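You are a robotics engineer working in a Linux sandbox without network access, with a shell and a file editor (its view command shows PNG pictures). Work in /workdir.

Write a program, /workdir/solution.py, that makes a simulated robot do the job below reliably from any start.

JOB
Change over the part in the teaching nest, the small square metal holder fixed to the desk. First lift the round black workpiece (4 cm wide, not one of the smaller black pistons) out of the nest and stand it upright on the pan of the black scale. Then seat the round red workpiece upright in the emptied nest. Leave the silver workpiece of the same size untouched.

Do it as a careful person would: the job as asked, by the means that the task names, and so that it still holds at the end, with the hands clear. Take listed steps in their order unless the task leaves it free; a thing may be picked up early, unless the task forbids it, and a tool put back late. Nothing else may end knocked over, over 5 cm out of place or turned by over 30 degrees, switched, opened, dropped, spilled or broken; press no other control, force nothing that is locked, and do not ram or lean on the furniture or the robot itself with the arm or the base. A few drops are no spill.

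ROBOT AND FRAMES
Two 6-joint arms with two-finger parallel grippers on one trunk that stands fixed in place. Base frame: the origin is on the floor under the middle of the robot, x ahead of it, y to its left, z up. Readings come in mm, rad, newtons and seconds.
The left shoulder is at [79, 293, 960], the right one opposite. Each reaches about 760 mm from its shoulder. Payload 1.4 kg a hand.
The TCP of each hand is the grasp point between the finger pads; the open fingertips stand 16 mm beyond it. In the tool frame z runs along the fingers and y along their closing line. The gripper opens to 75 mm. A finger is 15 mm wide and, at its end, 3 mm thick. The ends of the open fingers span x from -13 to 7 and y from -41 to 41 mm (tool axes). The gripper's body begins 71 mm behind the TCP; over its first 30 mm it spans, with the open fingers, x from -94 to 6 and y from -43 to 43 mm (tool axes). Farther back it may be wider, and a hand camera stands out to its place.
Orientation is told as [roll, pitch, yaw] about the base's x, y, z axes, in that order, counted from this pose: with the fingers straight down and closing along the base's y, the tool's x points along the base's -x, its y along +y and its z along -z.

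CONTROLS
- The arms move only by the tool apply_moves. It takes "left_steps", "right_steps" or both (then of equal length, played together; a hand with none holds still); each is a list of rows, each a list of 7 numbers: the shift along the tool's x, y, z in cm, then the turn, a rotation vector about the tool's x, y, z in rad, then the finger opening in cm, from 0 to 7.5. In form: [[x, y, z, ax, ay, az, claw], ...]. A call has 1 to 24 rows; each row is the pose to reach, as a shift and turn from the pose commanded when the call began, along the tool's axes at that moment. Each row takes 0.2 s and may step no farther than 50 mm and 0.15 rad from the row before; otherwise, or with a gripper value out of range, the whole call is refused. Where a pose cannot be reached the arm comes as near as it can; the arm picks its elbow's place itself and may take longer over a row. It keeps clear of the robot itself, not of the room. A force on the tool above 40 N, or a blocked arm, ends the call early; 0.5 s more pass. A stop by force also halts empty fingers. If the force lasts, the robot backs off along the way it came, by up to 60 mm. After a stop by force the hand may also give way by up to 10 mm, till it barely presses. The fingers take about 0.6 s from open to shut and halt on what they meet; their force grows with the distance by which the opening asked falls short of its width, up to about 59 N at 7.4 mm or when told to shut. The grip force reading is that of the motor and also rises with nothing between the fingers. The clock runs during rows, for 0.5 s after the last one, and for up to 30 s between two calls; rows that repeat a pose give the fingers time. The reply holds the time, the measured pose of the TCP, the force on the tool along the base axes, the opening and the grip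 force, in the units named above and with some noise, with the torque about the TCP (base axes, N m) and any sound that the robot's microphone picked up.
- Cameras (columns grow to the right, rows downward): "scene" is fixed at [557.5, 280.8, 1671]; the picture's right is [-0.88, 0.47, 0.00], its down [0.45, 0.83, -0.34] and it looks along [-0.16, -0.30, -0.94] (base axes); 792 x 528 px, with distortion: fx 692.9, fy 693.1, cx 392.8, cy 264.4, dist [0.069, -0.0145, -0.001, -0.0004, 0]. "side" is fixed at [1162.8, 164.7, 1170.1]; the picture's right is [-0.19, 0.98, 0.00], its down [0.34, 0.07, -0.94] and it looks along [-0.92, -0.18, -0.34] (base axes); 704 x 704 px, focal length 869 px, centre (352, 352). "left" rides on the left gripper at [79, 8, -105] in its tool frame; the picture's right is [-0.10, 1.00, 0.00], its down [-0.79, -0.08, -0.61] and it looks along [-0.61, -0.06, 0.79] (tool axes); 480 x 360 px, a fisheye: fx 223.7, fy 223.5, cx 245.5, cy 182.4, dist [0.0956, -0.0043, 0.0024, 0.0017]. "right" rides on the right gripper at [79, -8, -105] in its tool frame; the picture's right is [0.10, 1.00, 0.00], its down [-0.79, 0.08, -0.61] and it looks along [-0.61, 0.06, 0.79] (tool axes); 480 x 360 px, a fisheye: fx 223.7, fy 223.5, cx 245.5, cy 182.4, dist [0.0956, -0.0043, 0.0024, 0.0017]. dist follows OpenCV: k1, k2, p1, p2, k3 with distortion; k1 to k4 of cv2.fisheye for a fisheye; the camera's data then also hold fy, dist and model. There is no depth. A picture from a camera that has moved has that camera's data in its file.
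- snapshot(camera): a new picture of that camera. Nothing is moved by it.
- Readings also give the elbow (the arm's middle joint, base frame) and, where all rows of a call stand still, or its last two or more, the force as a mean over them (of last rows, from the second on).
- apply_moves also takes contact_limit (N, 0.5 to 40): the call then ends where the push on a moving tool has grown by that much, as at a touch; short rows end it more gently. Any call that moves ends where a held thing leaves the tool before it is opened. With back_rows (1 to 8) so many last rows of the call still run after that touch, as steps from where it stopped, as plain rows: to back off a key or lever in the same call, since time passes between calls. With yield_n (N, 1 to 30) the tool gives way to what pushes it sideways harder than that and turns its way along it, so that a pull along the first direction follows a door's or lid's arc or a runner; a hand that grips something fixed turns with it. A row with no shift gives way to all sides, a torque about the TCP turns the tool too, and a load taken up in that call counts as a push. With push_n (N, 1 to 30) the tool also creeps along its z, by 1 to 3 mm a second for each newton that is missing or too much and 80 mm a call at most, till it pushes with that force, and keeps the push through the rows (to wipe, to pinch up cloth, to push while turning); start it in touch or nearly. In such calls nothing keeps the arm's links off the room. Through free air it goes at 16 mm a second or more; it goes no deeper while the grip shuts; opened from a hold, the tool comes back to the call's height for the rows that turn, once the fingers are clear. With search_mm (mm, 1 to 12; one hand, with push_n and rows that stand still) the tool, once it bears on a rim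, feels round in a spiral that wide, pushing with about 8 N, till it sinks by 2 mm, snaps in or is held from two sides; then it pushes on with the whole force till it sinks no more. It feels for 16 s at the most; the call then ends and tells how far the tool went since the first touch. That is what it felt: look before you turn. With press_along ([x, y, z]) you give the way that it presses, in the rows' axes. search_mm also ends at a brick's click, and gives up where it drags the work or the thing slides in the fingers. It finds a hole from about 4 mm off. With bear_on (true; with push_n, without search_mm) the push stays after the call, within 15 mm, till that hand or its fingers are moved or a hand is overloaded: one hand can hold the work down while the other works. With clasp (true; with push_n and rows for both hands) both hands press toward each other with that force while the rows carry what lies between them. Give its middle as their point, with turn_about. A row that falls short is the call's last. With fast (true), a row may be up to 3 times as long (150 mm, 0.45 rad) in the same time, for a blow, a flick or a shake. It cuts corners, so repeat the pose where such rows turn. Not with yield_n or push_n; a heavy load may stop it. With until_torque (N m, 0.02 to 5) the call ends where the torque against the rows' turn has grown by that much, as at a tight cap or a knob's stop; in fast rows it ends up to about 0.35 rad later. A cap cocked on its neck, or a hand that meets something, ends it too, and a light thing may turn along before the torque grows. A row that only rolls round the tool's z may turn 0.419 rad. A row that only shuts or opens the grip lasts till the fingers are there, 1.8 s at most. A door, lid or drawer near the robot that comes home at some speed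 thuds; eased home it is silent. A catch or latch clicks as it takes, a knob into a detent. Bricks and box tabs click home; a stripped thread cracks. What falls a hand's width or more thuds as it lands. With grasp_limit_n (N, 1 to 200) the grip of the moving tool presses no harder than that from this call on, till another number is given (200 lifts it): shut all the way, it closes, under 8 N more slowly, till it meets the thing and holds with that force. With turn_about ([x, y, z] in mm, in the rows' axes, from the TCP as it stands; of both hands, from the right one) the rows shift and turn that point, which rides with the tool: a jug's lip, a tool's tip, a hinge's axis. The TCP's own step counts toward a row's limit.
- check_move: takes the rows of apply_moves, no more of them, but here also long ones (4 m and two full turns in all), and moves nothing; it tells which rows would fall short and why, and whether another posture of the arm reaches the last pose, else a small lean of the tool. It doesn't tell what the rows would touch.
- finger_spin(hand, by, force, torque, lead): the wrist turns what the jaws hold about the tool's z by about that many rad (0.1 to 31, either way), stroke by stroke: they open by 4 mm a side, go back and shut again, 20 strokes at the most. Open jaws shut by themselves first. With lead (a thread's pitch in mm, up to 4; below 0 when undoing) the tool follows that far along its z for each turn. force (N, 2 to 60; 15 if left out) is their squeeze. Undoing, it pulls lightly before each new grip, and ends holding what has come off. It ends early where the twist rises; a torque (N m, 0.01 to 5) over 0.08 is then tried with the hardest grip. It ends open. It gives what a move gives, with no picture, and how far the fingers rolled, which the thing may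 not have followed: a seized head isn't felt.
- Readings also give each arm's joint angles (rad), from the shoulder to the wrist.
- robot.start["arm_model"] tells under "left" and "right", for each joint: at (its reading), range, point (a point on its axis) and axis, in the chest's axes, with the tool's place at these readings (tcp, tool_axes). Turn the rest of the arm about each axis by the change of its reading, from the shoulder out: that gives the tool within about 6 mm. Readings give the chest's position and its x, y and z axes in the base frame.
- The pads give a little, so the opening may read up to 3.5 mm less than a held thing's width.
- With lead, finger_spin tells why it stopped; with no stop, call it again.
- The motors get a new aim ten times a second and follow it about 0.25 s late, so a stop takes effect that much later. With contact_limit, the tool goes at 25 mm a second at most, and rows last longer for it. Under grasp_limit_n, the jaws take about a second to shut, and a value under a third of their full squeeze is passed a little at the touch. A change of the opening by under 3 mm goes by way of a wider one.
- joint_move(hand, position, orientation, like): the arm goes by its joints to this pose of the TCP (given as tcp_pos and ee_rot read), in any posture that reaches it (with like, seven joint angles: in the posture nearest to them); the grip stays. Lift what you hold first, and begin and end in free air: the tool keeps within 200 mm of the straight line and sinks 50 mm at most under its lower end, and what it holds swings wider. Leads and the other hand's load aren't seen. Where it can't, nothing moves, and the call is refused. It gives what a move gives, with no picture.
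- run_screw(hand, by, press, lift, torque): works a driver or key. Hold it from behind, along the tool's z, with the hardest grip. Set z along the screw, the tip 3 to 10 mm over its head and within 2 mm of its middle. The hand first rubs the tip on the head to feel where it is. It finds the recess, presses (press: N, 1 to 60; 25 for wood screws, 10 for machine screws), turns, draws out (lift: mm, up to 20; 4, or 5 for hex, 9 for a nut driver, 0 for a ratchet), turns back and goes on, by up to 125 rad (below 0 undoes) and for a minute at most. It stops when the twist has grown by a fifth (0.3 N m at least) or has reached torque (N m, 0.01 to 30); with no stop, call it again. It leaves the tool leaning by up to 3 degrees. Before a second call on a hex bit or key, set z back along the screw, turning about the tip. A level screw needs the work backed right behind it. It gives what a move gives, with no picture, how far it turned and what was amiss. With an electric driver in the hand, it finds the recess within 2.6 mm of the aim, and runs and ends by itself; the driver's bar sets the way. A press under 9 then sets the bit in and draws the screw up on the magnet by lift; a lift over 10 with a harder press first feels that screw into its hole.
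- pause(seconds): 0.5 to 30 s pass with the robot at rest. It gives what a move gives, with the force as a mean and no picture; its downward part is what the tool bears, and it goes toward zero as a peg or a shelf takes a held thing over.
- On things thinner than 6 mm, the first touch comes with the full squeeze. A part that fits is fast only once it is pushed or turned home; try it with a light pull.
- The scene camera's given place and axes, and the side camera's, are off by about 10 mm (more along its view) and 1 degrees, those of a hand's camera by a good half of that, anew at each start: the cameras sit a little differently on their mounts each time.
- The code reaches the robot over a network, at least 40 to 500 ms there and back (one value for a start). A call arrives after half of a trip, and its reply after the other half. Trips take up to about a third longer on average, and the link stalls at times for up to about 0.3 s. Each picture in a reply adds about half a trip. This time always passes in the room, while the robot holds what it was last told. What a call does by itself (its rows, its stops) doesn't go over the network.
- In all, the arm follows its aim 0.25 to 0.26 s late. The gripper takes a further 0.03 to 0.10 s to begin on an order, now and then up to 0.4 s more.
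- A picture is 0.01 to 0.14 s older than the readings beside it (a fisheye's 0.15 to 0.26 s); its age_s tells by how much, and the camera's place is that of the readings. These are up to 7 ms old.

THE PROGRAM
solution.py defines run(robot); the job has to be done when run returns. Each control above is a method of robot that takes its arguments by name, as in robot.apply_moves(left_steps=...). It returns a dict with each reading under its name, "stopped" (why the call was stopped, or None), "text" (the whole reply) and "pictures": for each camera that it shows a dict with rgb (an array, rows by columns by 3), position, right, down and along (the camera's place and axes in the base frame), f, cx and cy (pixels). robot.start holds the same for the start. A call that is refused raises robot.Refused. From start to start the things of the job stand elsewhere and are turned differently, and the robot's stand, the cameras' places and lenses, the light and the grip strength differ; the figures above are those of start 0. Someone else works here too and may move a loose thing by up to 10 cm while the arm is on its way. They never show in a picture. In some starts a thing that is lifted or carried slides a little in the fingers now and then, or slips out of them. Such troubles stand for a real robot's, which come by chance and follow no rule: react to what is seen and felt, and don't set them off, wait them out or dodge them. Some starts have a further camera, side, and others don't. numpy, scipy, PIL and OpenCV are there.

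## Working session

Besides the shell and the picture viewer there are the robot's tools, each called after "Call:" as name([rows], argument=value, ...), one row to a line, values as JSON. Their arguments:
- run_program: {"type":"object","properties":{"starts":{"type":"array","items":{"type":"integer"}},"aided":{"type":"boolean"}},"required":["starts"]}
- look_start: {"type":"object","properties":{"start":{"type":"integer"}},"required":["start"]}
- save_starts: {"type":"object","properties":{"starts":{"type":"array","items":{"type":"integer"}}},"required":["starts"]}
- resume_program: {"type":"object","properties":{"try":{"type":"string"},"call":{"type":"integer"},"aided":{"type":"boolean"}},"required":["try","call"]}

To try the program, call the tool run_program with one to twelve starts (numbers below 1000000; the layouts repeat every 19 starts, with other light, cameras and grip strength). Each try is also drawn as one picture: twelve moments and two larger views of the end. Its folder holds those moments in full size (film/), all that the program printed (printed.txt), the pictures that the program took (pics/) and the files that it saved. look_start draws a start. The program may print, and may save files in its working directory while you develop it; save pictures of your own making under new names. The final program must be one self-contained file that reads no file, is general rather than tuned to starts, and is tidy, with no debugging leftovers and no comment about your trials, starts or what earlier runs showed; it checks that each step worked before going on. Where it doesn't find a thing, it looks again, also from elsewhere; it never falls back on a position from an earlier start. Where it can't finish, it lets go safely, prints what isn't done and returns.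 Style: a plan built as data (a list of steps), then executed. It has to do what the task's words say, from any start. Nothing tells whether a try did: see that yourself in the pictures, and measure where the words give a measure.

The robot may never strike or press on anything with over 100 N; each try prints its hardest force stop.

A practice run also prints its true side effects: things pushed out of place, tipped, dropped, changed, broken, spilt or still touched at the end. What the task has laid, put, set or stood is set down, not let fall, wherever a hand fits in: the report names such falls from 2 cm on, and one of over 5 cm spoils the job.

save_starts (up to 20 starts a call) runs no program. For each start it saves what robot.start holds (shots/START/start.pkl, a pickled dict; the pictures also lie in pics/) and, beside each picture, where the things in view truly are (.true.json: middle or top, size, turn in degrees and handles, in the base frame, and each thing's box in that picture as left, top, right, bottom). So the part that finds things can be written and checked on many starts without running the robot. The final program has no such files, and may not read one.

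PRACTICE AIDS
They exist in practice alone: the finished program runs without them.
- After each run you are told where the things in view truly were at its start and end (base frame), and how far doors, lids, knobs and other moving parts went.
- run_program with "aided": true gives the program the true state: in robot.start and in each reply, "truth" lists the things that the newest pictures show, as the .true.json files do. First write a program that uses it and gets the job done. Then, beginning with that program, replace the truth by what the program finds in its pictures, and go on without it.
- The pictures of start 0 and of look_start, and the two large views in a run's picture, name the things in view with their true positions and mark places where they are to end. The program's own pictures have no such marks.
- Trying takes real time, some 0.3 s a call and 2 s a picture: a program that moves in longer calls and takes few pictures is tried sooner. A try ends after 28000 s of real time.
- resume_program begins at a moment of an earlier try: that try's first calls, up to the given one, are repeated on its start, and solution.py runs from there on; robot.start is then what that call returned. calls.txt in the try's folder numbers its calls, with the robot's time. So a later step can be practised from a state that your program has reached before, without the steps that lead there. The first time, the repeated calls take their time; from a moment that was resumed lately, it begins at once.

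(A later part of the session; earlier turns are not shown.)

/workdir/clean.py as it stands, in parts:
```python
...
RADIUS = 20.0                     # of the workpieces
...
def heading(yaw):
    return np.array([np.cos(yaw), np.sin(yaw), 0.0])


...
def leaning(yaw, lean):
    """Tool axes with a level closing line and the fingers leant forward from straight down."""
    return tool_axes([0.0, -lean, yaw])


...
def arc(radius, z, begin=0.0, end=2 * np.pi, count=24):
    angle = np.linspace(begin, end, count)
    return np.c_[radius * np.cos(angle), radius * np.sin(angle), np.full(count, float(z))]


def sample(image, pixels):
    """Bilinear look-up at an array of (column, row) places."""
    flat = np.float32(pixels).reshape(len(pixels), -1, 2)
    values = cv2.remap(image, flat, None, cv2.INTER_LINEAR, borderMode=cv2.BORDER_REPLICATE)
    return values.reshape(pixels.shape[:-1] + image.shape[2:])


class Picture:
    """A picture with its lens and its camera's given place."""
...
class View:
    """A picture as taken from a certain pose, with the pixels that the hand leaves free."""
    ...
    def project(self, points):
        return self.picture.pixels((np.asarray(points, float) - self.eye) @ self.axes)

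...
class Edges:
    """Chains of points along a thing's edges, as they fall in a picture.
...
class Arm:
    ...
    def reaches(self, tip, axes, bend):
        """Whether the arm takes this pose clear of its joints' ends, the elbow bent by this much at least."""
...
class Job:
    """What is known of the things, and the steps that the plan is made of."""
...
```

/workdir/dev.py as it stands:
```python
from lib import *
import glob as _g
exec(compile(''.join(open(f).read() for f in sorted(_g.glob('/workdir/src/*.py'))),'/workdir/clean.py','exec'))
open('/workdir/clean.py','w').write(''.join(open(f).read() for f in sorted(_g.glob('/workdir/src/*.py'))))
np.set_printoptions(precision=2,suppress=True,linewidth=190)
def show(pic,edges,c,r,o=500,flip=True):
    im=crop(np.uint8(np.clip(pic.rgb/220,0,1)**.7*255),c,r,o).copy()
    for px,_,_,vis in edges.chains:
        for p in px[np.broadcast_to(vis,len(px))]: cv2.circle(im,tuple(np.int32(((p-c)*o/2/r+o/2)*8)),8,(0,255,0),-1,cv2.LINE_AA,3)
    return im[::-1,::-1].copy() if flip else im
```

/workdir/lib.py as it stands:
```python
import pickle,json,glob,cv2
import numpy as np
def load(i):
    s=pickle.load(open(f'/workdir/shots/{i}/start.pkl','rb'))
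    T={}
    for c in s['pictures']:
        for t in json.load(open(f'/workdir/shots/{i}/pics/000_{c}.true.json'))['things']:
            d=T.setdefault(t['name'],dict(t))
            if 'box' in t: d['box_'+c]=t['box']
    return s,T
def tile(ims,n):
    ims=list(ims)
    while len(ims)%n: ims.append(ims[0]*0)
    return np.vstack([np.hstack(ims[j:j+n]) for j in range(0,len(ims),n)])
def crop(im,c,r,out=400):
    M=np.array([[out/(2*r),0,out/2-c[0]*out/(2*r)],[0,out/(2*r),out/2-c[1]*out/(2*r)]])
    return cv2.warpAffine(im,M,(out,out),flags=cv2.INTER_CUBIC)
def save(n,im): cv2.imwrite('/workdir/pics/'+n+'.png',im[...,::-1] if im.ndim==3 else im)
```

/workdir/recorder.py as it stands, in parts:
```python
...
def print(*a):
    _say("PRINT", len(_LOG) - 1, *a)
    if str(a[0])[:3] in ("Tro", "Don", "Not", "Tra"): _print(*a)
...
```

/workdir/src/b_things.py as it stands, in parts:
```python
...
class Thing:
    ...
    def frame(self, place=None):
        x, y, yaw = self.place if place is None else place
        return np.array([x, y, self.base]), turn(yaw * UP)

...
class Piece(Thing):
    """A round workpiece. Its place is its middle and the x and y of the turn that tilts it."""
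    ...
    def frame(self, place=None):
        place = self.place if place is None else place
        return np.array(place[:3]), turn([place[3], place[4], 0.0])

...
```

Call:
run_program(starts=[1,3,4,6,11,14], aided=true)

```text
start 1: the program ran to its end; ended at 349 s after 246 calls; force stops 0; side effects: red1 tipped; red workpiece was let fall 3 cm into its place; picture: runs/017_start1/film.png
truly, at the start (base frame, mm): black workpiece middle [635.0, 85.0, 799.0], turned -90.0 degrees; parts scale pan top [598.0, -55.0, 768.0], turned -90.0 degrees; red workpiece middle [474.0, 132.0, 762.0], turned 170.0 degrees; teaching nest on the desk top [635.0, 85.0, 788.0], turned -90.0 degrees; silver workpiece middle [516.0, 253.0, 762.0], turned 173.0 degrees; parts scale tare button middle [494.0, -110.0, 769.0], slid to -0.0 (shut 0.0, open 2.0); parts scale middle [580.0, -55.0, 759.0], turned -90.0 degrees
truly, at the end (base frame, mm): black workpiece middle [586.0, -57.0, 779.0], turned -105.0 degrees; parts scale pan top [598.0, -55.0, 768.0], turned -90.0 degrees; red workpiece middle [529.0, 61.0, 770.0], turned 167.0 degrees; teaching nest on the desk top [635.0, 85.0, 788.0], turned -90.0 degrees; silver workpiece middle [516.0, 253.0, 762.0], turned 173.0 degrees; parts scale tare button middle [494.0, -110.0, 769.0], slid to -0.0 (shut 0.0, open 2.0)
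truly, parts that move: parts scale tare button slides from 0 (shut) to 2 (open) mm: -0 at the start, -0 to -0 on the way, -0 at the end; feed key slides from 0 (shut) to 2 (open) mm: -0 at the start, -0 to -0 on the way, -0 at the end
case 516 ('red', -38, 10)
dropped [([461.0, 174.0, 762.0], [40.0, 40.0, 25.0])] nest [635.0, 85.0, 788.0]
Trouble in 'seat the red workpiece in the nest': test drop
Trouble in 'pick up the red workpiece': the fingers don't hold the red workpiece
Trouble in 'pick up the red workpiece': the red workpiece isn't where it was
Trouble in 'seat the red workpiece in the nest': the left hand was stopped: stopped in row 17 (left hand): the held thing left the tool; the commanded pose is now the measured one
Trouble in 'pick up the red workpiece': the left hand was stopped: stopped in row 10 (left hand): the held thing left the tool; the commanded pose is now the measured one
Trouble in 'pick up the red workpiece': the left hand was stopped: stopped in row 10 (left hand): the held thing left the tool; the commanded pose is now the measured one
Trouble in 'pick up the red workpiece': the red workpiece isn't where it was
Trouble in 'pick up the red workpiece': the red workpiece isn't where it was
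Trouble in 'pick up the red workpiece': the red workpiece isn't where it was
Trouble in 'pick up the red workpiece': the red workpiece isn't where it was
Not done: find the red workpiece; pick up the red workpiece; seat the red workpiece in the nest; check the red workpiece in the nest; see that the black workpiece is still on the scale; see that the red workpiece is still in the nest; draw the hands back

start 3: the program ran to its end; ended at 300 s after 182 calls; force stops 0; side effects: none; picture: runs/017_start3/film.png
truly, at the start (base frame, mm): black workpiece middle [635.0, 85.0, 799.0], turned -90.0 degrees; parts scale pan top [598.0, -55.0, 768.0], turned -90.0 degrees; red workpiece middle [502.0, 269.0, 762.0], turned 36.0 degrees; teaching nest on the desk top [635.0, 85.0, 788.0], turned -90.0 degrees; silver workpiece middle [561.0, 162.0, 762.0], turned -53.0 degrees; parts scale tare button middle [494.0, -110.0, 769.0], slid to -0.0 (shut 0.0, open 2.0); parts scale middle [580.0, -55.0, 759.0], turned -90.0 degrees; marker pen middle [690.0, 150.0, 759.0], turned -2.0 degrees
truly, at the end (base frame, mm): black workpiece middle [594.0, -54.0, 779.0], turned -103.0 degrees; parts scale pan top [598.0, -55.0, 768.0], turned -90.0 degrees; red workpiece middle [636.0, 84.0, 800.0], turned 46.0 degrees; teaching nest on the desk top [635.0, 85.0, 788.0], turned -90.0 degrees; silver workpiece middle [561.0, 162.0, 762.0], turned -53.0 degrees; parts scale tare button middle [494.0, -110.0, 769.0], slid to -0.0 (shut 0.0, open 2.0)
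truly, parts that move: parts scale tare button slides from 0 (shut) to 2 (open) mm: -0 at the start, -0 to -0 on the way, -0 at the end; feed key slides from 0 (shut) to 2 (open) mm: -0 at the start, -0 to -0 on the way, -0 at the end; swing key slides from 0 (shut) to 2 (open) mm: -0 at the start, -0 to -0 on the way, -0 at the end
case 561 ('red', 0, 14)
Trouble in 'pick up the red workpiece': the red workpiece isn't where it was
dropped [([629.0, 81.0, 800.0], [40.0, 40.0, 25.0])] nest [635.0, 85.0, 788.0]
Trouble in 'seat the red workpiece in the nest': test drop
Done.

start 4: the program ran to its end; ended at 329 s after 192 calls; force stops 0; side effects: part tipped; part was dropped, not set down; black workpiece was let fall 5 cm into its place; picture: runs/017_start4/film.png
truly, at the start (base frame, mm): black workpiece middle [635.0, 35.0, 799.0], turned -90.0 degrees; parts scale pan top [598.0, -105.0, 768.0], turned -90.0 degrees; red workpiece middle [400.0, 99.0, 762.0], turned 55.0 degrees; teaching nest on the desk top [635.0, 35.0, 788.0], turned -90.0 degrees; silver workpiece middle [473.0, 163.0, 762.0], turned -169.0 degrees; parts scale tare button middle [494.0, -160.0, 769.0], slid to -0.0 (shut 0.0, open 2.0); parts scale middle [580.0, -105.0, 759.0], turned -90.0 degrees; marker pen middle [690.0, 100.0, 759.0], turned -2.0 degrees
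truly, at the end (base frame, mm): black workpiece middle [628.0, -29.0, 788.0], turned -6.0 degrees; parts scale pan top [598.0, -105.0, 768.0], turned -90.0 degrees; red workpiece middle [400.0, 99.0, 762.0], turned 55.0 degrees; teaching nest on the desk top [635.0, 35.0, 788.0], turned -90.0 degrees; silver workpiece middle [473.0, 163.0, 762.0], turned -169.0 degrees; parts scale tare button middle [494.0, -160.0, 769.0], slid to -0.0 (shut 0.0, open 2.0)
truly, parts that move: parts scale tare button slides from 0 (shut) to 2 (open) mm: -0 at the start, -0 to -0 on the way, -0 at the end; swing key slides from 0 (shut) to 2 (open) mm: -0 at the start, -0 to -0 on the way, -0 at the end; feed key slides from 0 (shut) to 2 (open) mm: -0 at the start, -0 to -0 on the way, -0 at the end
case 473 ('black', -10, -36)
dropped [([628.0, -29.0, 788.0], [40.0, 40.0, 22.0])] nest [635.0, 35.0, 788.0]
Trouble in 'stand the black workpiece on the scale': test drop
Trouble in 'lift the black workpiece out of the nest': the black workpiece isn't where it was
Trouble in 'lift the black workpiece out of the nest': the black workpiece isn't where it was
Trouble in 'lift the black workpiece out of the nest': the black workpiece isn't where it was
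Trouble in 'lift the black workpiece out of the nest': the black workpiece isn't where it was
Trouble in 'lift the black workpiece out of the nest': the black workpiece isn't where it was
Trouble in 'lift the black workpiece out of the nest': the black workpiece isn't where it was
Trouble in 'lift the black workpiece out of the nest': the black workpiece isn't where it was
Trouble in 'lift the black workpiece out of the nest': the black workpiece isn't where it was
Trouble in 'lift the black workpiece out of the nest': the black workpiece isn't where it was
Not done: find the black workpiece; lift the black workpiece out of the nest; stand the black workpiece on the scale; check the black workpiece on the scale; find the red workpiece; pick up the red workpiece; seat the red workpiece in the nest; check the red workpiece in the nest; see that the black workpiece is still on the scale; see that the red workpiece is still in the nest; draw the hands back

start 6: the program ran to its end; ended at 240 s after 197 calls; force stops 0; side effects: none; picture: runs/017_start6/film.png
truly, at the start (base frame, mm): black workpiece middle [635.0, 85.0, 799.0], turned -90.0 degrees; parts scale pan top [598.0, -55.0, 768.0], turned -90.0 degrees; red workpiece middle [511.0, 272.0, 762.0], turned -35.0 degrees; teaching nest on the desk top [635.0, 85.0, 788.0], turned -90.0 degrees; silver workpiece middle [523.0, 178.0, 762.0], turned -179.0 degrees; parts scale tare button middle [494.0, -110.0, 769.0], slid to -0.0 (shut 0.0, open 2.0); parts scale middle [580.0, -55.0, 759.0], turned -90.0 degrees
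truly, at the end (base frame, mm): black workpiece middle [599.0, -56.0, 779.0], turned -101.0 degrees; parts scale pan top [598.0, -55.0, 768.0], turned -90.0 degrees; red workpiece middle [637.0, 83.0, 800.0], turned -56.0 degrees; teaching nest on the desk top [635.0, 85.0, 788.0], turned -90.0 degrees; silver workpiece middle [523.0, 178.0, 762.0], turned -179.0 degrees; parts scale tare button middle [494.0, -110.0, 769.0], slid to -0.0 (shut 0.0, open 2.0)
truly, parts that move: parts scale tare button slides from 0 (shut) to 2 (open) mm: -0 at the start, -0 to -0 on the way, -0 at the end; feed key slides from 0 (shut) to 2 (open) mm: -0 at the start, -0 to -0 on the way, -0 at the end; swing key slides from 0 (shut) to 2 (open) mm: -0 at the start, -0 to -0 on the way, -0 at the end
case 523 ('red', 14, 0)
Trouble in 'pick up the red workpiece': the red workpiece isn't where it was
Trouble in 'pick up the red workpiece': the left hand was stopped: stopped in row 10 (left hand): the held thing left the tool; the commanded pose is now the measured one
dropped [([628.0, 86.0, 800.0], [40.0, 40.0, 25.0])] nest [635.0, 85.0, 788.0]
Trouble in 'seat the red workpiece in the nest': test drop
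Done.

start 11: the program ran to its end; ended at 251 s after 151 calls; force stops 0; side effects: part tipped; picture: runs/017_start11/film.png
truly, at the start (base frame, mm): black workpiece middle [635.0, 85.0, 799.0], turned -90.0 degrees; parts scale pan top [598.0, -55.0, 768.0], turned -90.0 degrees; red workpiece middle [428.0, 258.0, 762.0], turned -147.0 degrees; teaching nest on the desk top [635.0, 85.0, 788.0], turned -90.0 degrees; silver workpiece middle [444.0, 365.0, 762.0], turned -161.0 degrees; parts scale tare button middle [494.0, -110.0, 769.0], slid to -0.0 (shut 0.0, open 2.0); parts scale middle [580.0, -55.0, 759.0], turned -90.0 degrees; cross screwdriver middle [635.0, -490.0, 765.0], turned -87.0 degrees; marker pen middle [690.0, 150.0, 759.0], turned -2.0 degrees
truly, at the end (base frame, mm): black workpiece middle [627.0, 95.0, 808.0], turned 180.0 degrees; parts scale pan top [598.0, -55.0, 768.0], turned -90.0 degrees; red workpiece middle [428.0, 258.0, 762.0], turned -147.0 degrees; teaching nest on the desk top [635.0, 85.0, 788.0], turned -90.0 degrees; silver workpiece middle [444.0, 365.0, 762.0], turned -161.0 degrees; parts scale tare button middle [494.0, -110.0, 769.0], slid to -0.0 (shut 0.0, open 2.0)
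truly, parts that move: parts scale tare button slides from 0 (shut) to 2 (open) mm: -0 at the start, -0 to -0 on the way, -0 at the end; feed key slides from 0 (shut) to 2 (open) mm: -0 at the start, -0 to -0 on the way, -0 at the end
case 444 ('black', -5, -16)
dropped [([627.0, 95.0, 808.0], [40.0, 40.0, 22.0])] nest [635.0, 85.0, 788.0]
Trouble in 'stand the black workpiece on the scale': test drop
Trouble in 'lift the black workpiece out of the nest': the black workpiece isn't where it was
Trouble in 'lift the black workpiece out of the nest': the black workpiece isn't where it was
Trouble in 'lift the black workpiece out of the nest': the black workpiece isn't where it was
Trouble in 'lift the black workpiece out of the nest': the black workpiece isn't where it was
Trouble in 'lift the black workpiece out of the nest': the black workpiece isn't where it was
Trouble in 'lift the black workpiece out of the nest': the black workpiece isn't where it was
Trouble in 'lift the black workpiece out of the nest': the black workpiece isn't where it was
Trouble in 'lift the black workpiece out of the nest': the black workpiece isn't where it was
Trouble in 'lift the black workpiece out of the nest': the black workpiece isn't where it was
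Not done: find the black workpiece; lift the black workpiece out of the nest; stand the black workpiece on the scale; check the black workpiece on the scale; find the red workpiece; pick up the red workpiece; seat the red workpiece in the nest; check the red workpiece in the nest; see that the black workpiece is still on the scale; see that the red workpiece is still in the nest; draw the hands back

start 14: the program ran to its end; ended at 247 s after 174 calls; force stops 0; side effects: none; picture: runs/017_start14/film.png
truly, at the start (base frame, mm): black workpiece middle [635.0, 35.0, 799.0], turned -90.0 degrees; parts scale pan top [598.0, -105.0, 768.0], turned -90.0 degrees; red workpiece middle [491.0, 51.0, 762.0], turned 137.0 degrees; teaching nest on the desk top [635.0, 35.0, 788.0], turned -90.0 degrees; silver workpiece middle [478.0, 163.0, 762.0], turned 107.0 degrees; parts scale tare button middle [494.0, -160.0, 769.0], slid to -0.0 (shut 0.0, open 2.0); parts scale middle [580.0, -105.0, 759.0], turned -90.0 degrees; marker pen middle [690.0, 100.0, 759.0], turned -2.0 degrees
truly, at the end (base frame, mm): black workpiece middle [601.0, -103.0, 779.0], turned -97.0 degrees; parts scale pan top [598.0, -105.0, 768.0], turned -90.0 degrees; red workpiece middle [636.0, 35.0, 800.0], turned 141.0 degrees; teaching nest on the desk top [635.0, 35.0, 788.0], turned -90.0 degrees; silver workpiece middle [478.0, 163.0, 762.0], turned 107.0 degrees; parts scale tare button middle [494.0, -160.0, 769.0], slid to -0.0 (shut 0.0, open 2.0)
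truly, parts that move: parts scale tare button slides from 0 (shut) to 2 (open) mm: -0 at the start, -0 to -0 on the way, -0 at the end; feed key slides from 0 (shut) to 2 (open) mm: -0 at the start, -0 to -0 on the way, -0 at the end; swing key slides from 0 (shut) to 2 (open) mm: -0 at the start, -0 to -0 on the way, -0 at the end
case 478 ('red', -56, 25)
dropped [([581.0, 62.0, 762.0], [40.0, 40.0, 25.0])] nest [635.0, 35.0, 788.0]
Trouble in 'seat the red workpiece in the nest': test drop
Done.
```

```bash
cd /workdir; grep -E "PRINT|STOP|TEXT| load " runs/017_start1/log.txt | tail -34 | cut -c1-120; python - <<'E'
import pickle
L=pickle.load(open('/workdir/runs/017_start1/log.pkl','rb'));last=None
for i,r in enumerate(L):
    for t in r.get('truth') or []:
        if t['name']=='red workpiece':
            k={a:b for a,b in t.items() if a not in('name','box','size')}
            if i>100 and t['centre']!=last: print(i,r.get('time'),k if last is None else (t['centre'],t.get('turned')));last=t['centre']
E
```

```text
PRINT 101 red workpiece [(array([455., 178., 762.]), 0.33)]
PRINT 102 yaw off 0.0 40.0
120 load (0.14+0.41j) [ 9.1 -0.  16. ] [ 0.  39.1] gap 24.5
PRINT 120 Trouble in 'pick up the red workpiece': the fingers don't hold the red workpiece
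   STOP 122 stopped in row 1 (left hand): the held thing left the tool; the commanded pose is now the measured one
PRINT 126 red workpiece [(array([469., 196., 762.]), 0.3)]
PRINT 127 yaw off 10.0 40.0
PRINT 134 Trouble in 'pick up the red workpiece': the red workpiece isn't where it was
PRINT 140 red workpiece [(array([451., 284., 762.]), 0.31)]
PRINT 141 yaw off 0.0 40.0
160 load (0.97+0.98j) [ 8.2 -0.1 17. ] [-0.2 38.7] gap 38.3
   STOP 161 stopped in row 17 (left hand): the held thing left the tool; the commanded pose is now the measured one
PRINT 161 Trouble in 'seat the red workpiece in the nest': the left hand was stopped: stopped in row 17 (left hand): the
PRINT 166 red workpiece [(array([555., 115., 762.]), 0.35)]
PRINT 167 yaw off 0.0 40.0
   STOP 183 stopped in row 10 (left hand): the held thing left the tool; the commanded pose is now the measured one
PRINT 183 Trouble in 'pick up the red workpiece': the left hand was stopped: stopped in row 10 (left hand): the held thi
PRINT 189 red workpiece [(array([545., 112., 762.]), 0.34)]
PRINT 190 yaw off 10.0 40.0
   STOP 206 stopped in row 10 (left hand): the held thing left the tool; the commanded pose is now the measured one
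PRINT 206 Trouble in 'pick up the red workpiece': the left hand was stopped: stopped in row 10 (left hand): the held thi
PRINT 211 red workpiece [(array([522.,  68., 762.]), 0.02)]
PRINT 212 yaw off -50.0 40.0
PRINT 216 Trouble in 'pick up the red workpiece': the red workpiece isn't where it was
PRINT 220 red workpiece [(array([522.,  69., 762.]), 0.02)]
PRINT 221 yaw off -50.0 40.0
PRINT 225 Trouble in 'pick up the red workpiece': the red workpiece isn't where it was
PRINT 229 red workpiece [(array([522.,  69., 762.]), 0.01)]
PRINT 230 yaw off -50.0 40.0
PRINT 234 Trouble in 'pick up the red workpiece': the red workpiece isn't where it was
PRINT 238 red workpiece [(array([522.,  68., 762.]), 0.01)]
PRINT 239 yaw off -50.0 40.0
PRINT 243 Trouble in 'pick up the red workpiece': the red workpiece isn't where it was
PRINT 246 Not done: find the red workpiece; pick up the red workpiece; seat the red workpiece in the nest; check the red
101 None {'centre': [461.0, 174.0, 762.0], 'yaw': -151.0, 'tilt': 0, 'foot_top_z': [750.0, 775.0]}
117 150.2 ([462.0, 175.0, 763.0], None)
118 152.9 ([476.0, 193.0, 762.0], None)
130 169.6 ([464.0, 250.0, 762.0], None)
131 170.8 ([457.0, 280.0, 762.0], None)
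157 201.4 ([457.0, 281.0, 763.0], None)
158 204.1 ([435.0, 282.0, 834.0], None)
161 209.5 ([561.0, 110.0, 762.0], None)
182 237.9 ([561.0, 109.0, 763.0], None)
183 240.5 ([552.0, 108.0, 762.0], None)
206 273.0 ([529.0, 61.0, 770.0], None)
```

```bash
cd /workdir; python - <<'E'
from dev import *
from v import view_logs
class R: pass
s,T=load(2);r=R();r.start=s;j=Job(r);a=j.arms['left']
for lean in (-25,46):
  o=[]
  for off in (-90,-60,-30,0,30,45,60,75,90):
    ok=[d for d in range(200,720,10) if a.reaches(np.r_[a.shoulder[:2],780]+d*heading(-.3),leaning(-.3+np.radians(off),np.radians(lean)),.55)]
    o.append((off,ok and (ok[0],ok[-1])))
  print(lean,o)
ims=[]
for run in ('017_start1','017_start4','017_start11'):
    L=pickle.load(open(f'runs/{run}/log.pkl','rb'))
    name='red workpiece' if run=='017_start1' else 'black workpiece'
    for cam,rr in (('scene',45),('left',45)):
        e=[x for x in L if x['kind']=='snapshot' and cam in x['pictures']][-1]
        t=[t for t in e['truth'] if t['name']==name][0];print(t['tilt'],t['yaw'],end=' ')
        p=Picture(e['pictures'][cam]);c=View(p).project(t['centre'])
        ims.append(show(p,Edges([(np.zeros((1,2)),0,0,False)]),c,rr,330,cam!='scene'))
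save('a',tile(ims[::2]+ims[1::2],3))
E
```

```text
-25 [(-90, (200, 500)), (-60, (200, 420)), (-30, (200, 360)), (0, (200, 340)), (30, (200, 360)), (45, (200, 390)), (60, (200, 420)), (75, (200, 460)), (90, (200, 500))]
46 [(-90, (320, 500)), (-60, (200, 590)), (-30, (240, 650)), (0, (270, 670)), (30, (240, 650)), (45, (200, 630)), (60, (200, 590)), (75, (200, 550)), (90, (320, 500))]
90 167.0 90 167.0 89 -6.0 89 -6.0 90 180.0 90 180.0 
```

View /workdir/pics/a.png

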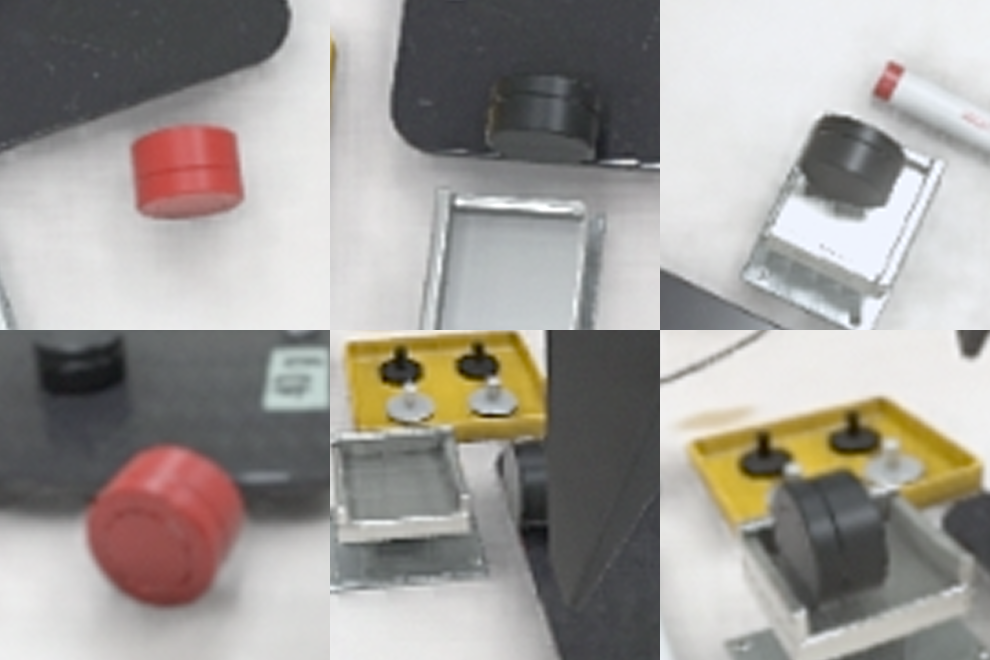

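```bash
cd /workdir; cat > t_seam.py <<'E'
from dev import *
import glob as G
res={'red':[],'black':[]}
zs=np.arange(-8,8.01,.25)
for f in sorted(G.glob('runs/01[346]*/log.pkl')):
    L=pickle.load(open(f,'rb'))
    class R: start=L[0]
    done=set()
    for i,e in enumerate(L):
        ft=e.get('fit')
        if not ft or not ft['load'] or ft['load'] in done: continue
        done.add(ft['load'])
        p=Piece(ft['load'],25. if ft['load']=='red' else 22.5);pic=Picture(e['pictures'][ft['side']]);v=View(pic,*ft['mount'])
        o,ax=p.frame(ft['hold']);eye=(v.eye-o)@ax;t=np.arctan2(eye[1],eye[0])
        prof=np.array([sample(pic.shades,v.project(o+arc(RADIUS,-z,t-.8,t+.8)@ax.T)) for z in zs])
        r=np.abs(ndimage.gaussian_filter(prof,(2,2),order=(2,0),mode='nearest')).mean(1)*16
        res[ft['load']].append(r)
for c,r in res.items():
    r=np.array(r);print(c,np.round(r.mean(0)[::4],1),np.round(zs[r.argmax(1)],1))
    for lo,hi in ((1,5),(1.5,4.5)):
        print(np.sort(r[:,(zs>lo)&(zs<hi)].max(1)/r[:,(zs<-lo)&(zs>-hi)].max(1))[:12].round(1))
E
python t_seam.py
```

```text
red [ 1.   0.7  0.8  0.8  0.7  1.   1.   0.9  1.2  5.6  7.6 26.6 12.9  6.4  1.2  1.2  0.9] [3.  3.  3.  2.8 3.  3.2 3.  3.  2.8 3.8 3.  3.  2.8 3.  3.  2.8 2.8 3.  3.  3.  3.  3.  3.  3.  2.8 3.2 3.  2.8 3.  3.2]
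[11.8 12.3 12.7 14.8 15.1 16.5 16.7 16.9 17.4 17.4 17.4 17.6]
[11.8 12.3 12.7 14.8 15.1 16.5 16.7 16.9 17.4 17.4 17.4 17.6]
black [ 0.8  1.   0.8  1.   1.   0.9  0.9  1.1  1.   4.3 21.3 37.8 20.5 15.9  2.6  0.9  0.8] [3.5 3.2 3.2 3.5 3.  3.5 4.  3.8 4.  3.2 3.2 3.  3.8 3.  3.  3.  3.5 3.2 3.2 3.  3.2 3.5 3.2 3.2 3.2 3.5 3.2 2.8 3.8 3.2]
[ 8.9 12.7 16.5 18.6 19.3 20.  21.8 22.  22.2 22.8 23.9 24.8]
[11.2 14.9 17.9 19.3 20.  21.8 22.  22.2 22.8 24.8 25.4 28.6]
```

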